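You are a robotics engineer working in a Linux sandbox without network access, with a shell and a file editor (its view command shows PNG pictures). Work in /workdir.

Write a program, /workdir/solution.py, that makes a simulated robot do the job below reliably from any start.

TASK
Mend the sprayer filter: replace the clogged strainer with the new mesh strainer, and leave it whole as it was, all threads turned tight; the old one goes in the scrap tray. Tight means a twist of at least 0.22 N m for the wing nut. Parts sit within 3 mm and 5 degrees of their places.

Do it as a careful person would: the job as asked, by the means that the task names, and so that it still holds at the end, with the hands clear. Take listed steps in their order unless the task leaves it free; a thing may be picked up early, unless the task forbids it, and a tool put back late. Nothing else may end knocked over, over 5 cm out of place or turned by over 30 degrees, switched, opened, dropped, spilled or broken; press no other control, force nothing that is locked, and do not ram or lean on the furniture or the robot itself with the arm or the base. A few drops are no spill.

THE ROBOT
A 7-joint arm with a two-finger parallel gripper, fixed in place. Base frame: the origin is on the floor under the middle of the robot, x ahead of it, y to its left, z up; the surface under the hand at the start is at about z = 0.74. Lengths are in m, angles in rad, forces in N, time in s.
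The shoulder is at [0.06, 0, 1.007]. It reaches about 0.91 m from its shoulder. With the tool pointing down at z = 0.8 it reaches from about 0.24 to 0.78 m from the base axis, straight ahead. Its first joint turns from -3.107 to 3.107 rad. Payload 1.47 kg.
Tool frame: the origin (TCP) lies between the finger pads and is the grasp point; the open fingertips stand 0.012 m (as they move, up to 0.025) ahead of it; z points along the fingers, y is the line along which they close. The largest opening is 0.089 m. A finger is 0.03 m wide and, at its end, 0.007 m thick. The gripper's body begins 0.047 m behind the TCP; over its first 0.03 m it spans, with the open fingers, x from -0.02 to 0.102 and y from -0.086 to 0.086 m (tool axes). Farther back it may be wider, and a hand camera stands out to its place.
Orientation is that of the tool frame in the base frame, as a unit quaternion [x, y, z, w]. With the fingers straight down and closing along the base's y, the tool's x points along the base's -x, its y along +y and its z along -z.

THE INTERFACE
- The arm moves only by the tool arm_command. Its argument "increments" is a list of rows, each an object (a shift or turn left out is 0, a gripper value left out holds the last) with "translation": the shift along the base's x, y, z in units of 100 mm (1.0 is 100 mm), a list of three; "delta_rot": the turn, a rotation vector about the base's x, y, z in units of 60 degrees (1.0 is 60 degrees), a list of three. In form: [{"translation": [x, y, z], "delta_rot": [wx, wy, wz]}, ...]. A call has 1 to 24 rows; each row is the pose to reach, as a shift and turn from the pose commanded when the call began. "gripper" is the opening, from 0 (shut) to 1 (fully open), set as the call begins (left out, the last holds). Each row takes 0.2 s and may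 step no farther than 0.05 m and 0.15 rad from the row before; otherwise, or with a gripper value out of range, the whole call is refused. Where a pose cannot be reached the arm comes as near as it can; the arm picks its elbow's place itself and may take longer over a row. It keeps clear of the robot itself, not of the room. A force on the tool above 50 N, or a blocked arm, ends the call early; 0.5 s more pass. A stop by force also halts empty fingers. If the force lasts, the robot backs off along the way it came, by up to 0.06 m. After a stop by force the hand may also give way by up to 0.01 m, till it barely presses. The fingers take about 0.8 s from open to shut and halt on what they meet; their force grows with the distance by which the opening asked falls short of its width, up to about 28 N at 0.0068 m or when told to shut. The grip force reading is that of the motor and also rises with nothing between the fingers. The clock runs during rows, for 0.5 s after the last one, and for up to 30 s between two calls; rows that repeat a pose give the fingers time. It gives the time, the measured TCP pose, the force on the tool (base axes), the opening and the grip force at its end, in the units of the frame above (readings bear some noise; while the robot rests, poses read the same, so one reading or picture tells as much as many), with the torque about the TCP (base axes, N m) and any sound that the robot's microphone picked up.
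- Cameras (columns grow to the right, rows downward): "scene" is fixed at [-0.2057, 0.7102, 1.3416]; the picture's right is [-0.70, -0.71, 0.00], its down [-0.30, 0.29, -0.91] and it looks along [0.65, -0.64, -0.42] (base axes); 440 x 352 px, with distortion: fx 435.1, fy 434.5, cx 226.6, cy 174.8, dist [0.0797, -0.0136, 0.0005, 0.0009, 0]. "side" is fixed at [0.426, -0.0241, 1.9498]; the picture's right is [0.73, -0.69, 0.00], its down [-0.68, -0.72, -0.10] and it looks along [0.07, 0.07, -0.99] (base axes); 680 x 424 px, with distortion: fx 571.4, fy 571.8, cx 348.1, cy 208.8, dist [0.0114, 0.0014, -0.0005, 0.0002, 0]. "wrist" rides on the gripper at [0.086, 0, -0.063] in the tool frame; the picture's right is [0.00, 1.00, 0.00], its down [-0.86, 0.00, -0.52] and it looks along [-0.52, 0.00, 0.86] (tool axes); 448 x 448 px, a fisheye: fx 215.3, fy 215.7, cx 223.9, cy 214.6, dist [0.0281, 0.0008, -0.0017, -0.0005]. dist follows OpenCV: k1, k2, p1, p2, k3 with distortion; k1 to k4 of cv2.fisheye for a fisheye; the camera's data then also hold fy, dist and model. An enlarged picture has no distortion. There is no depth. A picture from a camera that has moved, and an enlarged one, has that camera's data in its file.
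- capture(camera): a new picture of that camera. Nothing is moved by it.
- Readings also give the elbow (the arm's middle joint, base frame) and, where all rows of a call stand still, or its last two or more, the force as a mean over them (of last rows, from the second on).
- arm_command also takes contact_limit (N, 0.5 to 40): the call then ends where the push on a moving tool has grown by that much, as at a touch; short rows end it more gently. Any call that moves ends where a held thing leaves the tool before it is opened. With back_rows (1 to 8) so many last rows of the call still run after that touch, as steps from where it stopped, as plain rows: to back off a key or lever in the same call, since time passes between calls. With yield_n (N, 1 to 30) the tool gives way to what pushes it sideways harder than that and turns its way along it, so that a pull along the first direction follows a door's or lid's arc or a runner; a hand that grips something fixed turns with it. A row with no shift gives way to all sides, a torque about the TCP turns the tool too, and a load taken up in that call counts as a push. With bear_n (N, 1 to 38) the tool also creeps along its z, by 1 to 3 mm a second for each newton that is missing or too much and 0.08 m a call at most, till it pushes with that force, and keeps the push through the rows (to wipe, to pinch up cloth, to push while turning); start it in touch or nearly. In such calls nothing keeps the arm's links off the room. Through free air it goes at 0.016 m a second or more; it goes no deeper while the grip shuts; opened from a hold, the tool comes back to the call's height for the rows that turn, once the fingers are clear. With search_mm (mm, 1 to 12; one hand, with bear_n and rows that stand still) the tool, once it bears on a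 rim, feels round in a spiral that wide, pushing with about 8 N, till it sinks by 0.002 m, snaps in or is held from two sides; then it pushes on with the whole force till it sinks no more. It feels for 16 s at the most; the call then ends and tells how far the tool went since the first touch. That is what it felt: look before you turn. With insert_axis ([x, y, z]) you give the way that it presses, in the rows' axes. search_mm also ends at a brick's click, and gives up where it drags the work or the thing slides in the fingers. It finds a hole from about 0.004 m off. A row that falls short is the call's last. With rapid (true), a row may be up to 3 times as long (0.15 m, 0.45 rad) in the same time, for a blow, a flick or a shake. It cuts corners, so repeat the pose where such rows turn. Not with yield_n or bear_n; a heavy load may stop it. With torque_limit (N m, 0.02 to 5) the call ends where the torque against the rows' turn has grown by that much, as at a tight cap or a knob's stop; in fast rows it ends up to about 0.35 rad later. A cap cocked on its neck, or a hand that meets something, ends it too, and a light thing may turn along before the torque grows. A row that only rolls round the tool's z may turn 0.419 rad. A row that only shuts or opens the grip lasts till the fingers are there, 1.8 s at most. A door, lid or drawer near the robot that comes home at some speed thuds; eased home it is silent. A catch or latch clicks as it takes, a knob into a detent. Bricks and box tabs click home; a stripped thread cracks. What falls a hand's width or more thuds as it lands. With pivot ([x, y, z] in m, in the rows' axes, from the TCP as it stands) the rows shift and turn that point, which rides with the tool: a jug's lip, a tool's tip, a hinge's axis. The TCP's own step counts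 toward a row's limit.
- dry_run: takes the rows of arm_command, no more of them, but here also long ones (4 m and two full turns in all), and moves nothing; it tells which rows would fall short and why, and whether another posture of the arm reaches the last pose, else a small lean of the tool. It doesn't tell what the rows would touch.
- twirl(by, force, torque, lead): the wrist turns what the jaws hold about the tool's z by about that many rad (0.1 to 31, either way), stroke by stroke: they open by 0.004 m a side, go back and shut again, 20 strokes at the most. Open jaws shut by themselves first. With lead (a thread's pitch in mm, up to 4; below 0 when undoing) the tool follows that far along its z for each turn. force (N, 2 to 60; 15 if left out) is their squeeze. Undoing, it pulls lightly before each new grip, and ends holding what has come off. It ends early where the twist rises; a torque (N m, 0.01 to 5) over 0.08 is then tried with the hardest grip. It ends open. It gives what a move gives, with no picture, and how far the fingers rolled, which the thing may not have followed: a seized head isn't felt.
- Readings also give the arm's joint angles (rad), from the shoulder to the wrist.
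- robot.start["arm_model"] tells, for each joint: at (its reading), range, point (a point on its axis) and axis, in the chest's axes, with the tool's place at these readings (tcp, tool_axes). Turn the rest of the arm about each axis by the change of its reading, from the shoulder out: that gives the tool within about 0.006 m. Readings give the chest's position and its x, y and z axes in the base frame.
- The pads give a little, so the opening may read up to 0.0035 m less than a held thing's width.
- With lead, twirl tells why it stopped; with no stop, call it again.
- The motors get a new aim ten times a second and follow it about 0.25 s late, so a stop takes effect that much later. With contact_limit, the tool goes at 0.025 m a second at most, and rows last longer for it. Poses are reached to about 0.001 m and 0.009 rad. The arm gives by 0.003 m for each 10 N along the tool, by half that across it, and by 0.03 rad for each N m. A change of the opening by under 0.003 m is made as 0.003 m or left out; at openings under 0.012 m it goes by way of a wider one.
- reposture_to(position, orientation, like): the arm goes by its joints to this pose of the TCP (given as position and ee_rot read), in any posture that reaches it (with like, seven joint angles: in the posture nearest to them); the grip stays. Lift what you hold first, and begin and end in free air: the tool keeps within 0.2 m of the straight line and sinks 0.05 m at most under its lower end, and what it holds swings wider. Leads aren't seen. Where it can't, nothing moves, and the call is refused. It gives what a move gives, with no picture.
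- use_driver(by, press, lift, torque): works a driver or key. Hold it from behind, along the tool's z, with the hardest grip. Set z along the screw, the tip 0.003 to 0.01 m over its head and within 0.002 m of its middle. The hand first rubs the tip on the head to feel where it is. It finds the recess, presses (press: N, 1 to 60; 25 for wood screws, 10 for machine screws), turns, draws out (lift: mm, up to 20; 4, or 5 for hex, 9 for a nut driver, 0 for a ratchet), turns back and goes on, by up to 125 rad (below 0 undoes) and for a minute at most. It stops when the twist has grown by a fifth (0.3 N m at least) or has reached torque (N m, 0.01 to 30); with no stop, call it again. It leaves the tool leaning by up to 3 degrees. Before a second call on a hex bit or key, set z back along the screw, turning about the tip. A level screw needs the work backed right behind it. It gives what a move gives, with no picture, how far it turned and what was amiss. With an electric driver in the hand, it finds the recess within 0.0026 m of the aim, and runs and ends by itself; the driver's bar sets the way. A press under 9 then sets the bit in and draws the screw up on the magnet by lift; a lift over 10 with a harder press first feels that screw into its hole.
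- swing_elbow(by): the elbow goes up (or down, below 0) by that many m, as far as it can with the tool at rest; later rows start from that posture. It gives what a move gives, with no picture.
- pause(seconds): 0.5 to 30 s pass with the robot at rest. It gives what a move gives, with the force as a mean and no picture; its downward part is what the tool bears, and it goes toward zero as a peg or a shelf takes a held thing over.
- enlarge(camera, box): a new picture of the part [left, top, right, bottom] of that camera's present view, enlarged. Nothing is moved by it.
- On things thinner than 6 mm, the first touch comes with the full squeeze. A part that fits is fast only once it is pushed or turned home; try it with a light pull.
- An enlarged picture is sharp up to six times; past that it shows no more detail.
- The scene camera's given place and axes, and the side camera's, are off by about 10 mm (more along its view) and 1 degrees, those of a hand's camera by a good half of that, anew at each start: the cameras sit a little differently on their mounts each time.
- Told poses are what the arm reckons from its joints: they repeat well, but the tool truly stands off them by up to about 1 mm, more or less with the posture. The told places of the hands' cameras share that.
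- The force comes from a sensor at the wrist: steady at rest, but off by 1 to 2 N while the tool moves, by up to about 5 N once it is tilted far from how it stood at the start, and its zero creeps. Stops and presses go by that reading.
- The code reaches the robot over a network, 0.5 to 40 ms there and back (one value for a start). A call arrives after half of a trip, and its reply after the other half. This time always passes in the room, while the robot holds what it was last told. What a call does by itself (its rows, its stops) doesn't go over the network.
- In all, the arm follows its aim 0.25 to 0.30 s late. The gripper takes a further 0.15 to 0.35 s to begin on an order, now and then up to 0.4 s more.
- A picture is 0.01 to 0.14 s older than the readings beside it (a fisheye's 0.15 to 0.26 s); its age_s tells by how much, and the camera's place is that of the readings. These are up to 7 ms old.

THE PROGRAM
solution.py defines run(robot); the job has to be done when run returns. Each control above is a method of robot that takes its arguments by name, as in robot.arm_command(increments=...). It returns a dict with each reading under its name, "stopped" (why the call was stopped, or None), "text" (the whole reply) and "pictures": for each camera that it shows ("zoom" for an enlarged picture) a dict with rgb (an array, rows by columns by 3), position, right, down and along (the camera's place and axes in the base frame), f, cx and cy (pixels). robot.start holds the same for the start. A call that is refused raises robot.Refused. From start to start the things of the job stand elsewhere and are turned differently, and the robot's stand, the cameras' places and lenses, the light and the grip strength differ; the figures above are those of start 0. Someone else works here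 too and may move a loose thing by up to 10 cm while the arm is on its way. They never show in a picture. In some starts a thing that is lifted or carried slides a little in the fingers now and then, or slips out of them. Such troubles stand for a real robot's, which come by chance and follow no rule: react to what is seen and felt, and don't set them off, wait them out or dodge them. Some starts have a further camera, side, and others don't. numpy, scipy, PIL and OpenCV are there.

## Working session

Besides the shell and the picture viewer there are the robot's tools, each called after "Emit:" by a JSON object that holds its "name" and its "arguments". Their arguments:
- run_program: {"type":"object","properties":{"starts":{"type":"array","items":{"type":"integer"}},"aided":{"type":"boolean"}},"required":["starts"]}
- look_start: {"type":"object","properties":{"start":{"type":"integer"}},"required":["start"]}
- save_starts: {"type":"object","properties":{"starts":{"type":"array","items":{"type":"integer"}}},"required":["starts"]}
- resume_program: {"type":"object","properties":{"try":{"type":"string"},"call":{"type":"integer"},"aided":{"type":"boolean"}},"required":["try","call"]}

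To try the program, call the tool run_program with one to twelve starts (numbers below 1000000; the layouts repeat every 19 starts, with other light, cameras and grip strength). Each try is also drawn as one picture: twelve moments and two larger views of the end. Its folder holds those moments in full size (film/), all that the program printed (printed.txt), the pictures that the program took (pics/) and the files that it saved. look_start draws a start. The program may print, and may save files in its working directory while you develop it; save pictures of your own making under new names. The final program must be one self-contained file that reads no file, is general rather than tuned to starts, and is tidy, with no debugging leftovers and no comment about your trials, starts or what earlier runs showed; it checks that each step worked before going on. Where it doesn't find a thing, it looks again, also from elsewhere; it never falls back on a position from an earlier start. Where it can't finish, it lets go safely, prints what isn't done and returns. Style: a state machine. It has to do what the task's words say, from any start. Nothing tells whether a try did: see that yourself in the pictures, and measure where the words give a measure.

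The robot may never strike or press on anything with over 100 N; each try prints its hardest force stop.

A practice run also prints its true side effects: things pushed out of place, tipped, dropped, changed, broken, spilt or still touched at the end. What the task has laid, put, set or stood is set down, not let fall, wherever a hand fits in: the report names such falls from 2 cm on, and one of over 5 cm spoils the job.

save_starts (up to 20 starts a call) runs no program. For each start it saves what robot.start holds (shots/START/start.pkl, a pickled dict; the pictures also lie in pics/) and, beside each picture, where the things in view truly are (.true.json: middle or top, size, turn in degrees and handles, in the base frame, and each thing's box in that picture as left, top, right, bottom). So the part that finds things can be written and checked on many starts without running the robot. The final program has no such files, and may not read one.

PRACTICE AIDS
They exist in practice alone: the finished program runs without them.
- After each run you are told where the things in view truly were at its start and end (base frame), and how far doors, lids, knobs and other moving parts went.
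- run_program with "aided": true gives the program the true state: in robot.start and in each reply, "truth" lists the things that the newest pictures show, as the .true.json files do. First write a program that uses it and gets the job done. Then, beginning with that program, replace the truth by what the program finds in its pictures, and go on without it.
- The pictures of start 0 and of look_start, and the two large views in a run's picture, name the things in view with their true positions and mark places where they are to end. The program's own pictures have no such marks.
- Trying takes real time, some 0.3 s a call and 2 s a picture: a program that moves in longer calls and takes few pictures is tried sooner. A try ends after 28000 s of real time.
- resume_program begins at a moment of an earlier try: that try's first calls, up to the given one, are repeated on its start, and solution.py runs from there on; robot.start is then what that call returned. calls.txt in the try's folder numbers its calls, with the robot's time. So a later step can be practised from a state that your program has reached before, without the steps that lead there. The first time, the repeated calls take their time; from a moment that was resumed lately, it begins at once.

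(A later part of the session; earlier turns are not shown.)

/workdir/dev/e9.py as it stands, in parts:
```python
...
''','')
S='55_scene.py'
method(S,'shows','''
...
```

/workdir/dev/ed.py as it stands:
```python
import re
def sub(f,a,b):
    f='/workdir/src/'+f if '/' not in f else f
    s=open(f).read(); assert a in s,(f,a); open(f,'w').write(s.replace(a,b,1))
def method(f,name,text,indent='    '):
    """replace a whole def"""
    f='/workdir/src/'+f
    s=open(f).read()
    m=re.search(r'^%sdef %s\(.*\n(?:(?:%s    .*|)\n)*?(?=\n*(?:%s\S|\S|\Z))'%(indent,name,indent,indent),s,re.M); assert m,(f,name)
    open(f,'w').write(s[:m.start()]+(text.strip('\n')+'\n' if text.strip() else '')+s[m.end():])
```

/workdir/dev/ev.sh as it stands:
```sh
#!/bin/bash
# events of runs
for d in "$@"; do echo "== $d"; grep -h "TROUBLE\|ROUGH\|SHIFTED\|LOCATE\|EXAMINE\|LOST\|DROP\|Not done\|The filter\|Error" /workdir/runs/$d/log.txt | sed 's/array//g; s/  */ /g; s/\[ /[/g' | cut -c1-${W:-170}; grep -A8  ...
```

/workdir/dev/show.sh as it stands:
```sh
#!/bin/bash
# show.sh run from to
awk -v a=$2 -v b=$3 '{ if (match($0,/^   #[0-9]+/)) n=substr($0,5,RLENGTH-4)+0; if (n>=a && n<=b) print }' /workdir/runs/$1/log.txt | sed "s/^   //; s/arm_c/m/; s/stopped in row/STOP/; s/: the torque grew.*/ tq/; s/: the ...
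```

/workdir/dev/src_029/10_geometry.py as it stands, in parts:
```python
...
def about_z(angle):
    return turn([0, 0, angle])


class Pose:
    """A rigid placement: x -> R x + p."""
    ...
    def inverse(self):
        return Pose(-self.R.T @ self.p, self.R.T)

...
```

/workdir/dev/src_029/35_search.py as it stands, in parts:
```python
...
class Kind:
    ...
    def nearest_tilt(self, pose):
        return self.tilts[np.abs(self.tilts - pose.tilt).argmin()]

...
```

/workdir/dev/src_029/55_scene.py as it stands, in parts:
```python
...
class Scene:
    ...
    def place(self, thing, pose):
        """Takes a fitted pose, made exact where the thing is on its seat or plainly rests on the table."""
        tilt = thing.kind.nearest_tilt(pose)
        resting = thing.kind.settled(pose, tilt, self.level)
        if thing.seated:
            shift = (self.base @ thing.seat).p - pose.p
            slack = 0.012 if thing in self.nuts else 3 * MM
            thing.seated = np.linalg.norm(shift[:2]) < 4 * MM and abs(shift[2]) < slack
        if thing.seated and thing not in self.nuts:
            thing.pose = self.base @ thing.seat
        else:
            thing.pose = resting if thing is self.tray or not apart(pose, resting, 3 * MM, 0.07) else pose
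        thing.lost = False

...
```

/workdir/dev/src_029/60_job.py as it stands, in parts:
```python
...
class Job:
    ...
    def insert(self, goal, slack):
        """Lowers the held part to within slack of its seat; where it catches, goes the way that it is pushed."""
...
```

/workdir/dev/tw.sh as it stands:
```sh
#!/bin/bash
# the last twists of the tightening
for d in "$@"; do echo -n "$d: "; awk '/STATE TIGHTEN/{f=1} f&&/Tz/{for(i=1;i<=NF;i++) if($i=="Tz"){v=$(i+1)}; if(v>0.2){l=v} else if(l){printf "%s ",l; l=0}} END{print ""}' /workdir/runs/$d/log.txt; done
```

```bash
cd /workdir && grep -l -i "crack" runs/*/log.txt runs/*/printed.txt 2>/dev/null | head; grep -h -o "heard'[^]]*" runs/02*/log.txt | sed "s/heard', //" | sort | uniq -c; awk '/STATE TIGHTEN/{f=1} f' runs/029_start111/log.txt | grep -v "enlarge\|pause" | sed 's/np.float64//g; s/  */ /g' | cut -c1-130 | tail -62
```

```text
     85 'thud')
      7 'thud, thud')
 #552 t922 arm_c22 (352.3 524.7 933.0 y-31.1 t0.0) F [-1.1 -0.5 0.2] Tz 0.02 w18.9 {'torque_limit': 0.1} 
 #553 t924 arm_c1 (352.7 524.5 933.0 y-31.1 t0.0) F [1.1 0.1 0.1] Tz 0.0 w50.0 {'gripper': 0.563} 
 #554 t925 arm_c2 (352.5 524.1 976.5 y-31.1 t0.0) F [1.8 0.3 0.1] Tz 0.01 w50.0 
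 #555 t930 arm_c21 (300.4 579.2 975.9 y117.9 t0.3) F [ 1.8 -0.1 0.1] Tz 0.01 w50.0 {'gripper': 0.563} 
 #556 t931 arm_c7 (284.5 592.4 975.5 y157.0 t0.2) F [ 1.7 0.2 -0. ] Tz 0.01 w50.0 {'gripper': 0.563} 
 SIGHT wing nut seated (283.6 592.7 906.8 y-22.0 t2.3) d(tool) [-0.5 0.1 0.4] q 0.76 0.76 
 #559 t933 arm_c1 (284.3 592.0 976.8 y157.7 t0.2) F [ 1.6 -0.1 0. ] Tz 0.0 w50.0 
 #560 t936 arm_c11 (284.7 592.1 933.5 y157.7 t0.2) F [1.7 0.1 0.2] Tz 0.02 w50.0 {'contact_limit': 5} 
 #562 t938 arm_c1 (284.8 592.4 934.0 y157.7 t0.2) F [1.9 0.4 0.2] Tz 0.01 w18.9 {'gripper': 0.0} 
 #563 t940 arm_c23 (284.6 592.1 933.9 y118.0 t0.1) F [0.9 0. 0.3] Tz -0.06 w18.9 {'torque_limit': 0.1} stopped in row 6: the torqu
 #564 t941 arm_c1 (284.5 592.1 933.8 y114.4 t0.1) F [1.9 0. 0.3] Tz 0.1 w18.9 
 #565 t942 arm_c1 (284.4 592.2 933.8 y110.2 t0.1) F [1.8 0.3 0.2] Tz 0.09 w18.9 
 #566 t942 arm_c1 (284.4 592.1 933.8 y106.3 t0.1) F [ 1.3 -0.5 0.5] Tz 0.06 w18.9 
 #567 t943 arm_c1 (284.4 592.1 933.8 y102.3 t0.1) F [1.6 0. 0.3] Tz 0.12 w18.5 
 #568 t944 arm_c1 (284.4 592.1 933.8 y98.5 t0.1) F [1.8 0.1 0.1] Tz 0.16 w18.5 
 #569 t944 arm_c1 (284.3 592.1 933.8 y94.4 t0.1) F [1.8 0.3 0.3] Tz 0.16 w18.5 
 #570 t945 arm_c1 (284.3 592.2 933.8 y90.6 t0.1) F [1.8 0.3 0.2] Tz 0.19 w18.5 
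 #571 t946 arm_c1 (284.2 592.3 933.8 y86.3 t0.3) F [1.9 0.1 0.2] Tz 0.22 w18.9 
 #572 t947 arm_c1 (284.3 592.3 933.8 y82.5 t0.3) F [1.8 0.3 0.2] Tz 0.21 w18.9 
 #573 t948 arm_c1 (284.2 592.3 933.8 y78.6 t0.3) F [1.6 0.3 0.4] Tz 0.23 w18.9 
 #574 t948 arm_c1 (284.2 592.4 933.8 y74.7 t0.3) F [2.3 0.2 0.3] Tz 0.33 w18.9 
 #575 t949 arm_c1 (284.2 592.4 933.8 y72.3 t0.3) F [ 2.1 -0.1 0.3] Tz 0.4 w18.9 
 #576 t950 arm_c1 (284.2 592.4 933.8 y71.8 t0.3) F [1.9 0.1 0.3] Tz 0.0 w50.0 {'gripper': 0.563} 
 #577 t951 arm_c2 (284.9 592.0 976.5 y71.7 t0.3) F [ 1.8 -0.3 -0.4] Tz 0.01 w50.0 
 #578 t954 arm_c14 (351.9 524.7 976.3 y149.0 t0.2) F [1.8 0.1 0.2] Tz 0.01 w50.0 {'gripper': 0.563} 
 SIGHT wing nut seated (353.2 524.5 905.2 y-30.4 t0.6) d(tool) [-0.8 0.4 0.4] q 0.78 0.79 
 #581 t956 arm_c1 (351.9 524.5 975.2 y149.7 t0.2) F [1.9 0.1 0.3] Tz 0.0 w50.0 
 #582 t959 arm_c11 (352.3 524.5 932.3 y149.7 t0.2) F [1.8 0.2 0.2] Tz 0.01 w50.0 {'contact_limit': 5} 
 #584 t961 arm_c1 (352.5 524.6 932.5 y149.7 t0.2) F [1.9 0.5 0.3] Tz 0.02 w18.9 {'gripper': 0.0} 
 #585 t962 arm_c23 (352.1 524.8 932.5 y148.3 t0.3) F [1.5 0.6 0.2] Tz -0.06 w18.9 {'torque_limit': 0.1} stopped in row 2: the torq
 #586 t963 arm_c1 (352.4 524.7 932.5 y144.7 t0.1) F [1.9 0.4 0.3] Tz 0.06 w18.5 
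 #587 t964 arm_c1 (352.4 524.6 932.5 y140.5 t0.2) F [ 1.7 -0.1 0.5] Tz 0.1 w18.5 
 #588 t964 arm_c1 (352.4 524.7 932.5 y136.5 t0.3) F [ 1.9 -0.2 0.5] Tz 0.12 w18.5 
 #589 t965 arm_c1 (352.3 524.7 932.4 y132.6 t0.3) F [1.6 0.1 0.5] Tz 0.13 w18.5 
 #590 t966 arm_c1 (352.4 524.7 932.4 y128.7 t0.3) F [ 1.7 -0.2 0.5] Tz 0.14 w18.5 
 #591 t967 arm_c1 (352.4 524.6 932.4 y124.7 t0.2) F [2. 0.1 0.4] Tz 0.15 w18.5 
 #592 t967 arm_c1 (352.4 524.7 932.4 y120.7 t0.1) F [ 1.8 -0.5 0.6] Tz 0.19 w18.5 
 #593 t968 arm_c1 (352.3 524.9 932.4 y116.9 t0.1) F [2.2 0.5 0.4] Tz 0.21 w18.9 
 #594 t969 arm_c1 (352.3 524.8 932.4 y112.4 t0.1) F [ 1.8 -0.2 0.7] Tz 0.19 w18.9 
 #595 t970 arm_c1 (352.3 524.8 932.4 y108.7 t0.2) F [2.2 0. 0.4] Tz 0.18 w18.9 
 #596 t970 arm_c1 (352.3 524.8 932.4 y104.8 t0.2) F [2.2 0.1 0.4] Tz 0.28 w18.9 
 #597 t971 arm_c1 (352.3 524.8 932.4 y100.9 t0.2) F [ 2.1 -0.3 0.5] Tz 0.34 w18.9 
 #598 t972 arm_c1 (352.3 524.8 932.4 y98.8 t0.2) F [ 2.2 -0.2 0.6] Tz 0.25 w18.9 
 #599 t972 arm_c1 (352.3 524.8 932.3 y94.6 t0.2) F [ 2.5 -0.2 0.5] Tz 0.43 w18.9 
 #600 t974 arm_c1 (352.2 524.8 932.3 y94.0 t0.1) F [ 2. -0.1 0.4] Tz 0.02 w50.0 {'gripper': 0.563} 
 #601 t975 arm_c2 (352.3 525.2 975.8 y94.0 t0.1) F [1.9 0.1 0.6] Tz 0.0 w50.0 
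 #602 t977 arm_c7 (284.2 592.5 977.0 y72.4 t0.3) F [1.7 0.3 0.4] Tz 0.02 w50.0 {'gripper': 0.563} 
 SIGHT wing nut seated (284.3 591.2 904.5 y97.6 t1.1) d(tool) [0.5 0.9 0.2] q 0.72 0.76 
 #605 t979 arm_c4 (284.2 592.4 976.0 y97.7 t0.3) F [1.8 0.2 0.1] Tz 0.01 w50.0 
 #606 t982 arm_c11 (284.5 592.5 931.5 y97.5 t0.3) F [2. 0. 0.1] Tz 0.02 w50.0 {'contact_limit': 5} 
 #608 t985 arm_c1 (284.2 592.1 932.2 y97.5 t0.3) F [ 1.3 -0.3 0.4] Tz 0.05 w18.9 {'gripper': 0.0} 
 #609 t986 arm_c15 (284.1 591.8 932.2 y79.3 t0.2) F [ 1.3 -0.1 0.1] Tz -0.01 w18.5 {'torque_limit': 0.1} stopped in row 4: the tor
 #610 t987 arm_c1 (284.1 591.9 932.2 y76.2 t0.3) F [2. 0.2 0.2] Tz 0.22 w18.9 
 #611 t988 arm_c1 (284.1 592.1 932.2 y72.3 t0.4) F [2.1 0.2 0.4] Tz 0.39 w18.9 
 #612 t988 arm_c1 (284.2 592.2 932.2 y70.4 t0.4) F [ 1.8 -0.9 0.9] Tz 0.55 w19.2 
 #613 t990 arm_c1 (284.2 592.1 932.3 y69.3 t0.4) F [2. 0.1 0.2] Tz 0.01 w50.4 {'gripper': 0.563} 
 #614 t991 arm_c2 (284.1 591.9 974.3 y69.3 t0.4) F [ 1.8 0. -0.2] Tz 0.01 w50.4 
STATE INSPECT wing nut #614
 #615 t994 arm_c13 (85.1 599.8 1050.3 y87.7 t0.2) F [1.7 0.1 0.2] Tz 0.01 w50.4 
 SIGHT scrap tray loose (92.5 765.9 740.3 y123.5 t0.0) d(tool) [-0.5 -0.5 0.7] q 0.92 0.95 
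 SIGHT clogged strainer loose (103.7 709.3 744.2 y-90.0 t0.0) d(tool) [0.6 0.4 0.1] q 0.87 0.88 
The filter is mended.
```

```bash
cd /workdir && python3 - <<'E'
import sys; sys.path.insert(0,'dev')
from ed import *
f='55_scene.py'
sub(f,'''        tilt = thing.kind.nearest_tilt(pose)
        resting =''','''        if thing.kind.period and math.cos((thing.pose.inverse() @ pose).yaw) < 0:
            pose = pose @ Pose(R=about_z(math.pi))
        tilt = thing.kind.nearest_tilt(pose)
        resting =''')
sub(f,'''"""Takes a fitted pose, made exact where the thing is on its seat or plainly rests on the table."""''','''"""Takes a fitted pose, the same way round as before, made exact if the thing is seated or on the table."""''')
E
dev/build.sh src/*.py dev/log.py
```

```text
2097 solution.py
```

Emit:
{"name": "run_program", "arguments": {"starts": [115,116,117,118,119,120,121,122,123,124,125,126]}}

```text
start 115: the program ran to its end; ended at 932 s after 581 calls; force stops 0; side effects: none; picture: runs/030_start115/film.png
truly, at the start (base frame, m): mesh strainer middle [0.547, 0.327, 0.778], turned 123.0 degrees; filter housing middle [0.46, 0.488, 0.84], turned -45.0 degrees; clamp bar middle [0.46, 0.488, 0.9], turned -45.0 degrees; wing nut middle [0.426, 0.522, 0.919], turned -45.0 degrees; wing nut middle [0.493, 0.454, 0.919], turned -45.0 degrees; scrap tray top [0.208, 0.623, 0.744], turned -80.0 degrees
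truly, at the end (base frame, m): mesh strainer middle [0.459, 0.488, 0.832], turned 78.0 degrees; filter housing middle [0.459, 0.488, 0.84], turned -45.0 degrees; clamp bar middle [0.46, 0.487, 0.9], turned -45.0 degrees; wing nut middle [0.426, 0.522, 0.919], turned -41.0 degrees; wing nut middle [0.493, 0.454, 0.919], turned -57.0 degrees; clogged strainer middle [0.208, 0.622, 0.782], turned -90.0 degrees; scrap tray top [0.208, 0.623, 0.744], turned -80.0 degrees; scrap tray middle [0.208, 0.623, 0.76], turned -80.0 degrees
The filter is mended.

start 116: the program ran to its end; ended at 939 s after 587 calls; force stops 0; side effects: none; picture: runs/030_start116/film.png
truly, at the start (base frame, m): mesh strainer middle [0.458, -0.134, 0.778], turned 65.0 degrees; filter housing middle [0.52, 0.02, 0.84], turned -90.0 degrees; clamp bar middle [0.52, 0.02, 0.9], turned -90.0 degrees; wing nut middle [0.52, 0.068, 0.919], turned -90.0 degrees; wing nut middle [0.52, -0.028, 0.919], turned -90.0 degrees; scrap tray top [0.465, 0.253, 0.744], turned -56.0 degrees; scrap tray middle [0.465, 0.253, 0.76], turned -56.0 degrees
truly, at the end (base frame, m): mesh strainer middle [0.52, 0.02, 0.832], turned -25.0 degrees; filter housing middle [0.52, 0.02, 0.84], turned -87.0 degrees; clamp bar middle [0.521, 0.019, 0.9], turned -90.0 degrees; wing nut middle [0.52, 0.068, 0.919], turned -87.0 degrees; wing nut middle [0.52, -0.028, 0.919], turned 80.0 degrees; clogged strainer middle [0.465, 0.252, 0.782], turned -154.0 degrees; scrap tray top [0.465, 0.253, 0.744], turned -56.0 degrees; scrap tray middle [0.465, 0.253, 0.76], turned -56.0 degrees
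The filter is mended.

start 117: the program ran to its end; ended at 1044 s after 692 calls; force stops 0; side effects: none; picture: runs/030_start117/film.png
truly, at the start (base frame, m): mesh strainer middle [0.531, -0.033, 0.778], turned 118.0 degrees; filter housing middle [0.52, 0.12, 0.84], turned -90.0 degrees; clamp bar middle [0.52, 0.12, 0.9], turned -90.0 degrees; wing nut middle [0.52, 0.168, 0.919], turned -90.0 degrees; wing nut middle [0.52, 0.072, 0.919], turned -90.0 degrees; scrap tray top [0.554, 0.404, 0.744], turned -50.0 degrees; scrap tray middle [0.554, 0.404, 0.76], turned -50.0 degrees
truly, at the end (base frame, m): mesh strainer middle [0.52, 0.119, 0.832], turned -13.0 degrees; filter housing middle [0.52, 0.12, 0.84], turned -90.0 degrees; clamp bar middle [0.52, 0.119, 0.9], turned -90.0 degrees; wing nut middle [0.52, 0.168, 0.919], turned -88.0 degrees; wing nut middle [0.52, 0.072, 0.919], turned 91.0 degrees; clogged strainer middle [0.553, 0.404, 0.782], turned -152.0 degrees; scrap tray top [0.554, 0.404, 0.744], turned -50.0 degrees; scrap tray middle [0.554, 0.404, 0.76], turned -50.0 degrees
The filter is mended.

start 118: the program ran to its end; ended at 1164 s after 687 calls; force stops 0; side effects: none; picture: runs/030_start118/film.png
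truly, at the start (base frame, m): mesh strainer middle [0.443, -0.03, 0.754], turned 2.0 degrees; filter housing middle [0.47, 0.12, 0.84], turned -90.0 degrees; clamp bar middle [0.47, 0.12, 0.9], turned -90.0 degrees; wing nut middle [0.47, 0.168, 0.919], turned -90.0 degrees; wing nut middle [0.47, 0.072, 0.919], turned -90.0 degrees; scrap tray top [0.508, 0.409, 0.744], turned -73.0 degrees
truly, at the end (base frame, m): mesh strainer middle [0.47, 0.12, 0.832], turned 96.0 degrees; filter housing middle [0.47, 0.12, 0.84], turned -90.0 degrees; clamp bar middle [0.471, 0.12, 0.9], turned -90.0 degrees; wing nut middle [0.47, 0.168, 0.919], turned -97.0 degrees; wing nut middle [0.47, 0.072, 0.919], turned -92.0 degrees; clogged strainer middle [0.507, 0.408, 0.782], turned -150.0 degrees; scrap tray top [0.508, 0.409, 0.744], turned -73.0 degrees; scrap tray middle [0.508, 0.409, 0.76], turned -73.0 degrees
The filter is mended.

start 119: the program ran to its end; ended at 997 s after 606 calls; force stops 0; side effects: none; picture: runs/030_start119/film.png
truly, at the start (base frame, m): mesh strainer middle [0.432, -0.174, 0.778], turned 53.0 degrees; filter housing middle [0.52, 0.02, 0.84], turned -90.0 degrees; clamp bar middle [0.52, 0.02, 0.9], turned -90.0 degrees; wing nut middle [0.52, 0.068, 0.919], turned -90.0 degrees; wing nut middle [0.52, -0.028, 0.919], turned -90.0 degrees; scrap tray top [0.407, 0.269, 0.744], turned -117.0 degrees
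truly, at the end (base frame, m): mesh strainer middle [0.52, 0.02, 0.832], turned -37.0 degrees; filter housing middle [0.52, 0.02, 0.84], turned -90.0 degrees; clamp bar middle [0.52, 0.019, 0.9], turned -90.0 degrees; wing nut middle [0.52, 0.068, 0.919], turned -93.0 degrees; wing nut middle [0.52, -0.028, 0.919], turned 82.0 degrees; clogged strainer middle [0.407, 0.269, 0.782], turned -150.0 degrees; scrap tray top [0.407, 0.269, 0.744], turned -117.0 degrees; scrap tray middle [0.407, 0.269, 0.76], turned -117.0 degrees
The filter is mended.

start 120: the program ran to its end; ended at 1257 s after 812 calls; force stops 0; side effects: none; picture: runs/030_start120/film.png
truly, at the start (base frame, m): mesh strainer middle [0.285, 0.45, 0.778], turned 75.0 degrees; filter housing middle [0.389, 0.488, 0.84], turned -45.0 degrees; clamp bar middle [0.389, 0.488, 0.9], turned -45.0 degrees; wing nut middle [0.355, 0.522, 0.919], turned -45.0 degrees; wing nut middle [0.423, 0.454, 0.919], turned -45.0 degrees; scrap tray top [0.152, 0.698, 0.744], turned -65.0 degrees
truly, at the end (base frame, m): mesh strainer middle [0.389, 0.488, 0.832], turned 31.0 degrees; filter housing middle [0.389, 0.489, 0.84], turned -45.0 degrees; clamp bar middle [0.389, 0.489, 0.9], turned -45.0 degrees; wing nut middle [0.355, 0.522, 0.919], turned -46.0 degrees; wing nut middle [0.423, 0.454, 0.919], turned -48.0 degrees; clogged strainer middle [0.152, 0.698, 0.782], turned -91.0 degrees; scrap tray top [0.152, 0.698, 0.744], turned -65.0 degrees; scrap tray middle [0.152, 0.698, 0.76], turned -65.0 degrees
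The filter is mended.

start 121: the program ran to its end; ended at 1458 s after 864 calls; force stops 0; side effects: none; picture: runs/030_start121/film.png
truly, at the start (base frame, m): mesh strainer middle [0.587, -0.263, 0.778], turned 5.0 degrees; filter housing middle [0.52, 0.07, 0.84], turned -90.0 degrees; clamp bar middle [0.52, 0.07, 0.9], turned -90.0 degrees; wing nut middle [0.52, 0.118, 0.919], turned -90.0 degrees; wing nut middle [0.52, 0.022, 0.919], turned -90.0 degrees; scrap tray top [0.589, 0.343, 0.744], turned -85.0 degrees; peg block middle [0.51, -0.2, 0.758], turned -82.0 degrees
truly, at the end (base frame, m): mesh strainer middle [0.52, 0.07, 0.832], turned 45.0 degrees; filter housing middle [0.521, 0.07, 0.84], turned -169.0 degrees; clamp bar middle [0.52, 0.069, 0.9], turned -90.0 degrees; wing nut middle [0.52, 0.118, 0.919], turned -88.0 degrees; wing nut middle [0.52, 0.022, 0.919], turned -97.0 degrees; clogged strainer middle [0.588, 0.343, 0.782], turned -150.0 degrees; scrap tray top [0.589, 0.343, 0.744], turned -85.0 degrees; scrap tray middle [0.589, 0.343, 0.76], turned -85.0 degrees
The filter is mended.

start 122: the program ran to its end; ended at 933 s after 581 calls; force stops 0; side effects: none; picture: runs/030_start122/film.png
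truly, at the start (base frame, m): mesh strainer middle [0.459, -0.068, 0.778], turned 145.0 degrees; filter housing middle [0.52, 0.07, 0.84], turned -90.0 degrees; clamp bar middle [0.52, 0.07, 0.9], turned -90.0 degrees; wing nut middle [0.52, 0.118, 0.919], turned -90.0 degrees; wing nut middle [0.52, 0.022, 0.919], turned -90.0 degrees; scrap tray top [0.628, 0.371, 0.744], turned -107.0 degrees
truly, at the end (base frame, m): mesh strainer middle [0.52, 0.069, 0.832], turned 55.0 degrees; filter housing middle [0.52, 0.07, 0.84], turned -90.0 degrees; clamp bar middle [0.521, 0.07, 0.9], turned -90.0 degrees; wing nut middle [0.52, 0.118, 0.919], turned 87.0 degrees; wing nut middle [0.52, 0.022, 0.919], turned -93.0 degrees; clogged strainer middle [0.627, 0.371, 0.782], turned -150.0 degrees; scrap tray top [0.628, 0.371, 0.744], turned -107.0 degrees; scrap tray middle [0.628, 0.371, 0.76], turned -107.0 degrees
The filter is mended.

start 123: the program ran to its end; ended at 921 s after 573 calls; force stops 0; side effects: none; picture: runs/030_start123/film.png
truly, at the start (base frame, m): mesh strainer middle [0.653, 0.039, 0.778], turned -179.0 degrees; filter housing middle [0.57, 0.07, 0.84], turned -90.0 degrees; clamp bar middle [0.57, 0.07, 0.9], turned -90.0 degrees; wing nut middle [0.57, 0.118, 0.919], turned -90.0 degrees; wing nut middle [0.57, 0.022, 0.919], turned -90.0 degrees; scrap tray top [0.483, 0.307, 0.744], turned -67.0 degrees
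truly, at the end (base frame, m): mesh strainer middle [0.57, 0.069, 0.832], turned 92.0 degrees; filter housing middle [0.57, 0.07, 0.84], turned -90.0 degrees; clamp bar middle [0.57, 0.069, 0.9], turned -90.0 degrees; wing nut middle [0.57, 0.118, 0.919], turned 94.0 degrees; wing nut middle [0.57, 0.022, 0.919], turned 81.0 degrees; clogged strainer middle [0.483, 0.307, 0.782], turned -145.0 degrees; scrap tray top [0.483, 0.307, 0.744], turned -67.0 degrees; scrap tray middle [0.483, 0.307, 0.76], turned -67.0 degrees
The filter is mended.

start 124: the program ran to its end; ended at 1113 s after 681 calls; force stops 0; side effects: none; picture: runs/030_start124/film.png
truly, at the start (base frame, m): mesh strainer middle [0.589, 0.367, 0.778], turned 90.0 degrees; filter housing middle [0.46, 0.488, 0.84], turned -45.0 degrees; clamp bar middle [0.46, 0.488, 0.9], turned -45.0 degrees; wing nut middle [0.426, 0.522, 0.919], turned -45.0 degrees; wing nut middle [0.493, 0.454, 0.919], turned -45.0 degrees; scrap tray top [0.261, 0.6, 0.744], turned -67.0 degrees
truly, at the end (base frame, m): mesh strainer middle [0.459, 0.489, 0.832], turned 46.0 degrees; filter housing middle [0.46, 0.488, 0.84], turned 174.0 degrees; clamp bar middle [0.459, 0.489, 0.9], turned -45.0 degrees; wing nut middle [0.426, 0.522, 0.919], turned -49.0 degrees; wing nut middle [0.493, 0.454, 0.919], turned -41.0 degrees; clogged strainer middle [0.26, 0.599, 0.782], turned -117.0 degrees; scrap tray top [0.261, 0.6, 0.744], turned -67.0 degrees; scrap tray middle [0.261, 0.6, 0.76], turned -67.0 degrees
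The filter is mended.

start 125: the program ran to its end; ended at 923 s after 583 calls; force stops 0; side effects: none; picture: runs/030_start125/film.png
truly, at the start (base frame, m): mesh strainer middle [0.481, 0.007, 0.778], turned 179.0 degrees; filter housing middle [0.47, 0.17, 0.84], turned -90.0 degrees; clamp bar middle [0.47, 0.17, 0.9], turned -90.0 degrees; wing nut middle [0.47, 0.218, 0.919], turned -90.0 degrees; wing nut middle [0.47, 0.122, 0.919], turned -90.0 degrees; scrap tray top [0.433, 0.499, 0.744], turned -114.0 degrees
truly, at the end (base frame, m): mesh strainer middle [0.47, 0.17, 0.832], turned 89.0 degrees; filter housing middle [0.47, 0.169, 0.84], turned -90.0 degrees; clamp bar middle [0.471, 0.17, 0.9], turned -90.0 degrees; wing nut middle [0.47, 0.218, 0.919], turned -97.0 degrees; wing nut middle [0.47, 0.122, 0.919], turned -89.0 degrees; clogged strainer middle [0.433, 0.499, 0.782], turned -121.0 degrees; scrap tray top [0.433, 0.499, 0.744], turned -114.0 degrees; scrap tray middle [0.433, 0.499, 0.76], turned -114.0 degrees
The filter is mended.

start 126: the program ran to its end; ended at 974 s after 585 calls; force stops 0; side effects: none; picture: runs/030_start126/film.png
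truly, at the start (base frame, m): mesh strainer middle [0.659, 0.175, 0.778], turned 136.0 degrees; filter housing middle [0.389, 0.417, 0.84], turned -45.0 degrees; clamp bar middle [0.389, 0.417, 0.9], turned -45.0 degrees; wing nut middle [0.355, 0.451, 0.919], turned -45.0 degrees; wing nut middle [0.423, 0.383, 0.919], turned -45.0 degrees; scrap tray top [0.15, 0.557, 0.744], turned -11.0 degrees
truly, at the end (base frame, m): mesh strainer middle [0.39, 0.417, 0.832], turned 113.0 degrees; filter housing middle [0.389, 0.417, 0.84], turned -45.0 degrees; clamp bar middle [0.39, 0.416, 0.9], turned -45.0 degrees; wing nut middle [0.355, 0.451, 0.919], turned -2.0 degrees; wing nut middle [0.423, 0.383, 0.919], turned 7.0 degrees; clogged strainer middle [0.151, 0.556, 0.782], turned -86.0 degrees; scrap tray top [0.15, 0.557, 0.744], turned -11.0 degrees; scrap tray middle [0.15, 0.557, 0.76], turned -11.0 degrees
The filter is mended.
```

```bash
cd /workdir && rm -rf dev/src_030 && cp -r src dev/src_030 && W=150 dev/ev.sh 030_start{115..126}; dev/tw.sh 030_start{115..126}
```

```text
== 030_start115
The filter is mended.
== 030_start116
The filter is mended.
== 030_start117
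The filter is mended.
== 030_start118
 TROUBLE PARK Surprise wing nut #197
 TROUBLE PARK Surprise wing nut #210
 TROUBLE SEEK Surprise wing nut #219
 TROUBLE SEEK Surprise wing nut #221
 TROUBLE SEEK Surprise wing nut #223
 TROUBLE SEEK Surprise wing nut #225
 TROUBLE SEEK Surprise wing nut #227
 TROUBLE SEEK Surprise wing nut #229
 TROUBLE SEEK Surprise wing nut #231
 SIGHT mesh strainer loose (328.1 250.5 754.2 y-120.1 t90.0) d(tool) [0.4 -3. 0.4] q 0.01 0.02 LOST
 TROUBLE PICK Surprise mesh strainer #339
 LOCATE mesh strainer lost (365.6 186.1 753.9 y-133.2 t90.0) mid [337.9 212.1 753.9] q 0.77 sup 0.77 TRUE [] 1s
 EXAMINE mesh strainer (365.3 186.3 754.5 y-133.1 t89.8) mid [337.5 212.2 754.6] q 0.73 sup 0.73 TRUE [] 1s
 LOCATE clogged strainer None TRUE [] 5s
The filter is mended.
== 030_start119
 SIGHT clamp bar loose (363.1 25.7 739.8 y-119.9 t0.0) d(tool) [1. 4.1 0.4] q 0.19 0.19 LOST
 TROUBLE PICK Surprise clamp bar #350
 LOCATE clamp bar lost (405.0 91.0 739.8 y60.2 t0.0) mid [405. 91. 745.8] q 0.84 sup 0.84 TRUE [] 1s
 EXAMINE clamp bar (404.2 91.8 739.9 y60.3 t6.0) mid [404.7 91.5 745.9] q 0.92 sup 0.92 TRUE [] 1s
 LOCATE clogged strainer None TRUE [] 5s
The filter is mended.
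== 030_start120
 TROUBLE PARK Slipped stopper #249
 LOCATE stopper lost (376.7 369.5 759.2 y162.1 t116.0) mid [380.2 380.2 753.7] q 0.78 sup 0.78 TRUE [] 2s
 EXAMINE stopper (390.5 385.6 759.5 y-60.9 t115.6) mid [380.6 380.2 754.1] q 0.75 sup 0.75 TRUE [] 1s
 GRASP stopper ROUGH (374.1 376.7 767.5 y28.4 t0.0) span 30 off 7 room 6
 GRASP stopper ROUGH (373.7 376.5 767.5 y-151.0 t0.0) span 30 off 7 room 6
 SIGHT stopper loose (439.5 183.1 747.8 y-120.6 t51.0) d(tool) [-0.1 -1. -0.1] q 0.07 0.09 LOST
 TROUBLE PICK Surprise stopper #335
 LOCATE stopper lost (444.9 180.7 740.6 y0.0 t0.0) mid [444.9 180.7 753.1] q 0.87 sup 0.87 TRUE [] 1s
 EXAMINE stopper (445.0 180.8 741.5 y0.0 t0.8) mid [444.9 180.9 754. ] q 0.78 sup 0.78 TRUE [] 1s
 LOCATE stopper lost (501.9 181.6 740.8 y0.0 t0.0) mid [501.9 181.6 753.3] q 0.87 sup 0.87 TRUE [] 1s
 EXAMINE stopper (501.8 182.1 742.3 y-0.0 t0.7) mid [501.7 182. 754.8] q 0.72 sup 0.72 TRUE [] 1s
The filter is mended.
== 030_start121
 SHIFTED housing #232
 TROUBLE PARK Slipped housing #233
 LOCATE housing lost (408.8 62.5 765.2 y-48.7 t90.0) mid [368.2 26.9 765.2] q 0.61 sup 0.61 TRUE [] 1s
 EXAMINE housing (408.9 62.1 765.8 y-48.6 t89.9) mid [368.5 26.4 765.9] q 0.51 sup 0.51 TRUE [] 1s
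 TROUBLE FIT Slipped mesh strainer #300
 LOCATE mesh strainer lost (662.5 -116.0 753.8 y-66.4 t90.0) mid [627.7 -131.2 753.8] q 0.82 sup 0.82 TRUE [] 1s
 EXAMINE mesh strainer (592.4 -146.7 754.2 y113.3 t90.0) mid [627.3 -131.7 754.2] q 0.73 sup 0.73 TRUE [] 1s
 GRASP mesh strainer ROUGH (617.6 -119.4 771.1 y128.3 t25.8) span 81 off 8 room 6
 GRASP mesh strainer ROUGH (617.5 -118.6 771.1 y127.8 t25.8) span 81 off 8 room 6
 SIGHT mesh strainer loose (471.9 -348.7 754.2 y-73.4 t90.0) d(tool) [-0.1 -1.8 -0.2] q 0.04 0.05 LOST
 TROUBLE PICK Surprise mesh strainer #345
 LOCATE mesh strainer lost (536.2 -300.0 754.0 y-72.6 t90.0) mid [499.9 -311.3 754. ] q 0.80 sup 0.80 TRUE [] 1s
 EXAMINE mesh strainer (463.9 -322.4 754.2 y107.1 t91.0) mid [500.2 -311.2 753.6] q 0.74 sup 0.74 TRUE [] 1s
 TROUBLE PARK Slipped mesh strainer #393
 LOCATE mesh strainer lost (509.9 -373.8 753.7 y-157.6 t90.0) mid [495.4 -338.7 753.7] q 0.83 sup 0.83 TRUE [] 1s
 EXAMINE mesh strainer (481.1 -303.7 754.2 y22.4 t89.8) mid [495.6 -338.8 754.3] q 0.77 sup 0.77 TRUE [] 1s
 SIGHT housing loose (391.1 69.3 765.4 y-29.9 t90.0) d(tool) [0. -0.2 -0.8] q 0.40 0.43 LOST
 TROUBLE PICK Surprise housing #533
 LOCATE housing lost (390.6 68.4 765.2 y-29.6 t90.0) mid [363.9 21.5 765.2] q 0.58 sup 0.58 TRUE [] 1s
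 EXAMINE housing (390.9 68.9 766.2 y-29.6 t90.7) mid [364.3 22. 765.6] q 0.53 sup 0.53 TRUE [] 1s
 TROUBLE PICK Slipped clamp bar #602
 LOCATE clamp bar lost (417.5 238.0 740.2 y30.2 t0.0) mid [417.5 238. 746.2] q 0.87 sup 0.87 TRUE [] 1s
 EXAMINE clamp bar (418.5 237.3 740.6 y30.3 t4.8) mid [418.3 237.7 746.6] q 0.91 sup 0.91 TRUE [] 1s
 LOCATE clogged strainer None TRUE [] 2s
The filter is mended.
== 030_start122
The filter is mended.
== 030_start123
The filter is mended.
== 030_start124
 TROUBLE PARK Slipped wing nut #123
 LOCATE wing nut lost (434.8 398.2 749.6 y-10.8 t90.0) mid [432.4 385.7 749.6] q 0.84 sup 0.84 TRUE [] 1s
 EXAMINE wing nut (434.6 398.4 749.6 y-11.0 t91.6) mid [432.1 385.9 749.3] q 0.71 sup 0.71 TRUE [] 1s
 TROUBLE PARK Slipped housing #250
 LOCATE housing lost (606.4 171.9 765.6 y26.5 t90.0) mid [630.5 123.6 765.6] q 0.72 sup 0.72 TRUE [] 1s
 EXAMINE housing (605.9 172.0 766.9 y26.4 t90.0) mid [630. 123.7 766.9] q 0.55 sup 0.55 TRUE [] 1s
 SIGHT wing nut loose (501.9 277.5 740.4 y119.9 t0.0) d(tool) [-1.5 3.4 -0. ] q 0.00 0.00 LOST
 TROUBLE PICK Surprise wing nut #433
 LOCATE wing nut lost (420.5 260.5 740.4 y118.3 t0.0) mid [420.5 260.5 753.1] q 0.88 sup 0.88 TRUE [] 1s
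 EXAMINE wing nut (420.6 261.1 741.0 y120.6 t0.2) mid [420.7 261.1 753.7] q 0.79 sup 0.79 TRUE [] 1s
The filter is mended.
== 030_start125
The filter is mended.
== 030_start126
 SIGHT stopper loose (304.6 585.7 740.2 y-0.3 t0.0) d(tool) [0.2 -1.2 -0. ] q 0.00 0.00 LOST
 TROUBLE PICK Surprise stopper #291
 LOCATE stopper lost (292.3 526.0 739.9 y0.0 t0.0) mid [292.3 526. 752.4] q 0.84 sup 0.84 TRUE [] 1s
 EXAMINE stopper (291.9 526.0 740.1 y-0.0 t0.3) mid [291.9 525.9 752.6] q 0.83 sup 0.83 TRUE [] 1s
 LOCATE clogged strainer None TRUE [] 2s
The filter is mended.
030_start115: 0.43 0.42 0.48 
030_start116: 0.21 0.44 0.47 0.57 
030_start117: 0.42 0.44 0.49 
030_start118: 0.38 0.51 0.37 
030_start119: 0.21 0.42 0.39 0.51 
030_start120: 0.4 0.41 0.38 
030_start121: 0.44 0.42 0.25 0.61 
030_start122: 0.4 0.51 0.25 0.41 
030_start123: 0.4 0.37 0.48 
030_start124: 0.42 0.41 0.45 
030_start125: 0.44 0.24 0.41 0.23 0.59 
030_start126: 0.23 0.44 0.4 0.46 
```

```bash
cd /workdir && dev/show.sh 030_start118 186 240 170
```

```text
#186 t300 m1 (469.9 71.9 942.1 y-80.2 t0.3) F [-0.3 -0.5 0.3] Tz -0.01 w18.7 {g: 0.0} 
#187 t302 m8 (469.6 71.5 942.7 y99.7 t0.2) F [ 2.7 -2.3 0.2] Tz -0.01 w18.7 
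#188 t303 m1 (469.2 71.9 946.7 y99.7 t0.2) F [ 2.5 -1.9 -0.9] Tz -0.02 w18.7 
#189 t304 m3 (469.0 72.0 974.2 y99.7 t0.2) F [-0.2 -0.3 -0.1] Tz -0.01 w18.7 
 HOLD wing nut d [ 1.1 -0.1 0.2] rot [0. 3.3 1.2] q 0.82
STATE PARK wing nut #191
#192 t309 m12 (331.0 143.8 909.2 y59.9 t0.4) F [-0.4 -0.7 0.2] Tz 0.0 w18.7 
#193 t314 m3 (330.8 144.0 812.3 y59.9 t0.3) F [-0.4 -0.7 0.1] Tz -0.01 w18.7 {cl: 8} 
 HOLD wing nut d [ 1.3 -0.1 0.1] rot [-0.1 3. 0. ] q 0.83
#196 t317 m8 (331.2 144.2 803.3 y59.8 t0.3) F [-0.4 -0.5 0. ] Tz 0.0 w18.7 {cl: 4} [(out of reach, approached as far as the arm can, "row 3 (row 3: the arm would meet the
#197 t318 m5 (331.3 144.0 843.5 y59.9 t0.3) F [-0.6 -0.6 0.3] Tz -0.02 w18.7 
 TROUBLE PARK Surprise wing nut #197
STATE SEEK wing nut #197
#198 t323 m21 (331.3 144.0 1049.7 y145.4 t0.3) F [-0.3 -0.6 0.1] Tz 0.0 w18.7 
#200 capture
#201 t328 m19 (331.6 143.7 1049.8 y25.1 t0.2) F [-0.5 -0.1 -0.1] Tz -0.01 w18.7 
#203 capture
#204 t334 m19 (331.7 143.8 1049.8 y-95.2 t0.2) F [-0.3 -0.4 -0. ] Tz -0.01 w18.7 
#206 capture
STATE PARK wing nut #206
#207 t341 m21 (331.6 214.9 982.2 y27.2 t0.3) F [-0.2 -0.1 0.1] Tz 0.0 w18.7 
#208 t342 m2 (332.2 215.5 913.9 y27.2 t0.3) F [-0.3 -0.5 -0.1] Tz 0.0 w18.7 
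#209 t346 m3 (331.7 215.6 824.1 y27.2 t0.3) F [-0.2 -0.3 -0.1] Tz 0.0 w18.7 {cl: 8} [(out of reach, approached as far as the arm can, "row 3 (row 3: the arm would meet th
#210 t348 m5 (331.6 215.3 864.1 y27.2 t0.3) F [-0.2 -0.4 0. ] Tz -0.01 w18.7 
 TROUBLE PARK Surprise wing nut #210
STATE SEEK wing nut #210
#211 t352 m21 (331.6 215.2 1050.0 y-81.9 t0.3) F [-0.4 -0.6 0.2] Tz 0.0 w18.7 
#212 t354 m2 (331.5 215.2 1049.9 y-81.9 t0.3) F [-0.6 -0.6 0. ] Tz -0.01 w18.7 
#214 capture
#215 t359 m20 (331.7 214.8 1050.4 y38.5 t0.0) F [-0.4 -0.5 0.1] Tz -0.01 w18.7 
#217 capture
#218 t364 m19 (331.5 215.2 1049.6 y155.4 t0.2) F [-0.4 -0.6 0.2] Tz -0.01 w18.7 [(out of reach, approached as far as the arm can, "row 17 (row 17: the arm would meet the 
#219 t366 m5 (331.5 215.1 1089.9 y155.3 t0.1) F [-0.5 -0.3 -0.2] Tz -0.01 w18.7 
 TROUBLE SEEK Surprise wing nut #219
STATE SEEK wing nut #219
#220 t367 m7 (331.5 215.2 1089.8 y155.8 t0.2) F [-1. -0.5 -0.5] Tz -0.02 w18.7 [(out of reach, approached as far as the arm can, "row 4 (row 4: the arm would meet the rob
#221 t369 m5 (331.8 214.8 1130.2 y155.8 t0.2) F [-0.2 -0.2 -0.3] Tz -0.01 w18.7 
 TROUBLE SEEK Surprise wing nut #221
STATE SEEK wing nut #221
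#222 t371 m9 (331.7 215.0 1129.9 y156.3 t0.2) F [-0.2 -0.7 0. ] Tz -0.02 w18.7 [(out of reach, approached as far as the arm can, "row 7 (row 7: the arm would meet the rob
#223 t372 m5 (331.7 214.4 1170.4 y156.3 t0.1) F [-0.7 -0.3 -0.5] Tz -0.01 w18.7 
 TROUBLE SEEK Surprise wing nut #223
STATE SEEK wing nut #223
#224 t374 m11 (331.7 214.8 1169.9 y158.1 t0.1) F [-0.4 -0.3 0. ] Tz 0.0 w18.7 [(out of reach, approached as far as the arm can, "row 8 (row 8: the arm would meet the robo
#225 t376 m5 (331.8 214.1 1209.9 y158.0 t0.1) F [-0.6 -0.6 0. ] Tz -0.02 w18.7 
 TROUBLE SEEK Surprise wing nut #225
STATE SEEK wing nut #225
#226 t378 m13 (331.9 213.4 1179.2 y158.3 t0.4) F [-0.2 -0.5 -0.3] Tz -0.02 w18.7 [(out of reach, approached as far as the arm can, "row 10 (row 10: the arm would meet the
#227 t380 m5 (331.7 213.2 1219.4 y158.2 t0.3) F [-0.7 -0.5 0.2] Tz -0.01 w18.7 
 TROUBLE SEEK Surprise wing nut #227
STATE SEEK wing nut #227
#228 t383 m13 (331.4 213.8 1179.3 y158.2 t0.3) F [-0.4 -0.5 0. ] Tz -0.01 w18.7 [(out of reach, approached as far as the arm can, "row 10 (row 10: the arm would meet the 
#229 t384 m5 (331.4 213.9 1219.7 y158.3 t0.2) F [ 0.1 -0.1 0.1] Tz 0.0 w18.7 
 TROUBLE SEEK Surprise wing nut #229
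STATE SEEK wing nut #229
#230 t387 m13 (331.8 213.1 1186.2 y158.8 t0.3) F [-0.2 -1.1 0.4] Tz 0.0 w18.7 [(out of reach, approached as far as the arm can, "row 10 (row 10: the arm would meet the ro
#231 t389 m5 (331.4 213.5 1226.5 y158.7 t0.3) F [-0.2 -0.2 0. ] Tz -0.01 w18.7 
 TROUBLE SEEK Surprise wing nut #231
STATE SEEK wing nut #231
#232 t393 m15 (331.3 213.4 1049.2 y158.4 t0.2) F [-0.4 -0.6 -0.1] Tz -0.01 w18.7 
#234 capture
#235 t399 m19 (330.7 214.0 1050.0 y38.1 t0.3) F [-0.2 -0.5 0.1] Tz -0.02 w18.7 
#237 capture
#238 t404 m19 (330.9 213.5 1050.3 y-82.1 t0.2) F [-0.2 -0.7 0.1] Tz -0.01 w18.7 
#240 capture
STATE PARK wing nut #240
```

```bash
cd /workdir && grep "STATE" runs/030_start117/log.txt | tr '\n' ';' | sed 's/STATE //g'
```

```text
SURVEY  #0;CALIBRATE  #19;MAP  #39;UNSCREW wing nut #39;PARK wing nut #115;UNSCREW wing nut #123;PARK wing nut #198;PICK clamp bar #206;PARK clamp bar #214;PICK housing #222;PARK housing #230;PICK stopper #238;PARK stopper #246;PICK clogged strainer #254;SCRAP clogged strainer #262;PICK mesh strainer #273;FIT mesh strainer #284;PICK stopper #299;FIT stopper #309;PARK stopper #392;PICK stopper #400;FIT stopper #409;PICK housing #429;FIT housing #439;PICK clamp bar #453;FIT clamp bar #462;PICK wing nut #475;FIT wing nut #486;RUN_DOWN wing nut #494;PICK wing nut #540;FIT wing nut #550;RUN_DOWN wing nut #560;TIGHTEN wing nut #607;INSPECT wing nut #688;
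```

```bash
cd /workdir && grep -h "#196 \|#218 " runs/030_start118/log.txt | cut -c100-600; grep -l "would meet" runs/0{2,3}*/log.txt; sed -n '192,197p;215,219p' runs/030_start118/calls.txt | cut -c1-200; dev/show.sh 030_start117 284 335 150
```

```text
': 4}  [('out of reach, approached as far as the arm can', "row 3 (row 3: the arm would meet the robot's body; short by 0.005 m and 0.0 rad)")]
f reach, approached as far as the arm can', "row 17 (row 17: the arm would meet the robot's body; short by 0.0 m and 0.07 rad)")]
runs/030_start118/log.txt
192 309.4 s arm_command
193 314.2 s arm_command
194 315.2 s pause
195 315.2 s enlarge
196 316.8 s arm_command
197 318.3 s arm_command
215 359.1 s arm_command
216 360.1 s pause
217 360.1 s capture
218 364.1 s arm_command
219 365.7 s arm_command
 HOLD mesh strainer d [ 0.8 -0.1 -0.1] rot [-0.3 -0.4 0. ] q 0.84
STATE FIT mesh strainer #284
#285 t462 m21 (525.4 93.3 1026.2 y-66.6 t0.5) F [ 0.3 -0.7 -0.5] Tz 0.0 w27.1 
#286 t464 m5 (519.7 120.4 1026.2 y-90.0 t0.4) F [ 0.3 -0.3 -0.5] Tz 0.0 w27.1 
 HOLD mesh strainer d [ 0.8 -0.1 -0.2] rot [-0.3 -0.4 0. ] q 0.81
#289 t466 m1 (519.8 120.3 1013.4 y-90.1 t0.4) F [ 0.2 -0.4 -0.1] Tz 0.0 w27.1 
#290 t470 m18 (519.6 119.8 928.4 y-90.1 t0.3) F [ 0.1 -0.2 -0.3] Tz 0.0 w27.1 {cl: 5} 
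#292 t476 m21 (519.8 120.2 887.4 y-90.1 t0.2) F [ 0.1 0. -0.5] Tz 0.01 w27.1 {cl: 3} 
#293 t478 m7 (519.9 119.9 877.7 y-90.1 t0.3) F [ 0.1 -0.3 0.1] Tz 0.02 w27.1 {cl: 3} STOP 7 touch
#294 t479 m1 (519.9 119.9 877.7 y-90.1 t0.3) F [ 0.2 -0.2 -0.1] Tz 0.02 w41.3 {g: 0.463} 
#295 t480 m4 (519.4 119.6 915.5 y-90.1 t0.3) F [ 0.4 -0.1 -0.5] Tz 0.01 w41.3 
#296 t482 m1 (519.4 119.6 915.4 y-90.1 t0.3) F [ 0.2 -0.1 -0.3] Tz 0.0 w0.0 {g: 0.0} 
#297 t483 m3 (519.9 119.5 902.3 y-90.1 t0.4) F [ 0.2 0. -0.3] Tz 0.0 w0.0 {cl: 4} 
#298 t485 m9 (520.1 119.6 894.6 y-90.1 t0.4) F [ 0.2 -0.3 0.6] Tz 0.0 w0.0 {cl: 3} STOP 7 touch
 TOUCH 0.2
#299 t485 m1 (519.8 119.3 924.8 y-90.2 t0.4) F [ 0.3 -0.5 -0.2] Tz 0.01 w0.0 
STATE PICK stopper #299
#300 t488 m13 (634.6 269.8 903.9 y-60.3 t0.1) F [ 0.1 -0.5 0. ] Tz -0.01 w44.6 {g: np.float64(0.495)} 
#301 t493 m3 (634.1 269.5 809.9 y-60.3 t0.1) F [-0.1 0. -0.3] Tz 0.01 w44.6 {cl: 8, g: np.float64(0.495)} 
 SIGHT stopper loose (634.2 269.7 740.2 y-60.3 t0.0) d(tool) [-0.3 -0.1 -0.5] q 0.79 0.79 
#304 t495 m1 (634.8 270.3 809.8 y-60.3 t0.1) F [ 0. -0.2 -0.3] Tz 0.0 w44.6 
#305 t497 m8 (634.1 269.7 777.9 y-60.3 t0.1) F [ 0.2 -0.2 -0.3] Tz 0.01 w44.6 {cl: 5} 
#306 t499 m1 (634.0 269.7 777.7 y-60.3 t0.1) F [ 0.2 -0.3 -0.1] Tz 0.01 w17.5 {g: 0.0} 
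#307 t500 m3 (633.9 269.5 798.4 y-60.3 t0.2) F [ 0.1 -0.1 -0.4] Tz 0.0 w17.5 
 HOLD stopper d [ 0.6 0. -0.9] rot [-0. 0. -0.] q 0.68
STATE FIT stopper #309
#310 t505 m17 (520.3 120.0 980.1 y-90.1 t0.3) F [-0.1 -0.5 -0.2] Tz 0.0 w17.5 
 HOLD stopper d [ 0.6 -0.1 2.5] rot [-0. 1. 0.] q 0.69
#313 t507 m1 (519.8 119.5 968.4 y-90.0 t0.2) F [-0.3 -0.8 -0.4] Tz 0.0 w17.5 
#314 t510 m12 (519.5 119.8 911.3 y-90.0 t0.2) F [ 0. -0.3 -0.6] Tz 0.0 w17.5 {cl: 5} 
#316 t512 m9 (519.9 120.0 907.0 y-90.0 t0.2) F [ 0.5 -0.2 -0.5] Tz 0.0 w17.5 {cl: 3} STOP 5 touch
#317 t513 m1 (520.1 120.0 907.0 y-90.0 t0.3) F [-0.2 -0.5 2.9] Tz 0.0 w17.5 
#319 t515 m1 (520.1 119.8 909.6 y-90.0 t0.3) F [ 0.3 -0.2 -0.3] Tz 0.01 w17.5 
#320 t516 m1 (521.2 119.6 909.9 y-90.0 t0.3) F [ 0.2 -0.1 -0.4] Tz 0.0 w17.5 
#321 t517 m8 (521.2 119.5 906.9 y-90.0 t0.3) F [ 0.3 -0.2 -0.4] Tz 0.02 w17.5 {cl: 3} STOP 5 touch
#322 t518 m1 (521.4 119.6 906.9 y-90.0 t0.3) F [-0.4 -0.3 3. ] Tz 0.01 w17.5 
#324 t520 m1 (521.5 119.5 909.9 y-90.0 t0.3) F [ 0.3 -0.2 -0.6] Tz -0.01 w17.5 
#325 t520 m1 (519.1 120.8 909.8 y-90.0 t0.5) F [ 0.3 -0.2 -0.1] Tz 0.0 w17.5 
#326 t522 m8 (519.4 120.3 907.1 y-90.0 t0.5) F [ 0.7 -0.3 0. ] Tz 0.0 w17.5 {cl: 3} STOP 4 touch
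#327 t522 m1 (519.0 120.7 907.1 y-90.0 t0.3) F [ 1. -0.8 2.8] Tz 0.01 w17.5 
#329 t524 m1 (519.2 120.3 910.2 y-90.0 t0.4) F [ 0.3 -0.3 -0.4] Tz 0.0 w17.5 
#330 t525 m1 (520.1 118.2 910.6 y-90.0 t0.4) F [ 0.2 -0.3 -0.5] Tz 0.01 w17.5 
#331 t526 m8 (520.4 118.6 907.2 y-90.0 t0.4) F [ 0.4 -0.1 -0.3] Tz 0.0 w17.5 {cl: 3} STOP 4 touch
#332 t527 m1 (520.6 118.9 907.2 y-90.0 t0.5) F [0.1 0.3 3.2] Tz 0.0 w17.5 
#334 t529 m1 (520.0 118.0 910.4 y-90.0 t0.4) F [ 0. -0.2 -0.5] Tz 0.01 w17.5 
#335 t530 m1 (520.7 121.5 910.4 y-90.0 t0.4) F [ 0.2 -0.3 -0.4] Tz 0.01 w17.5 
```

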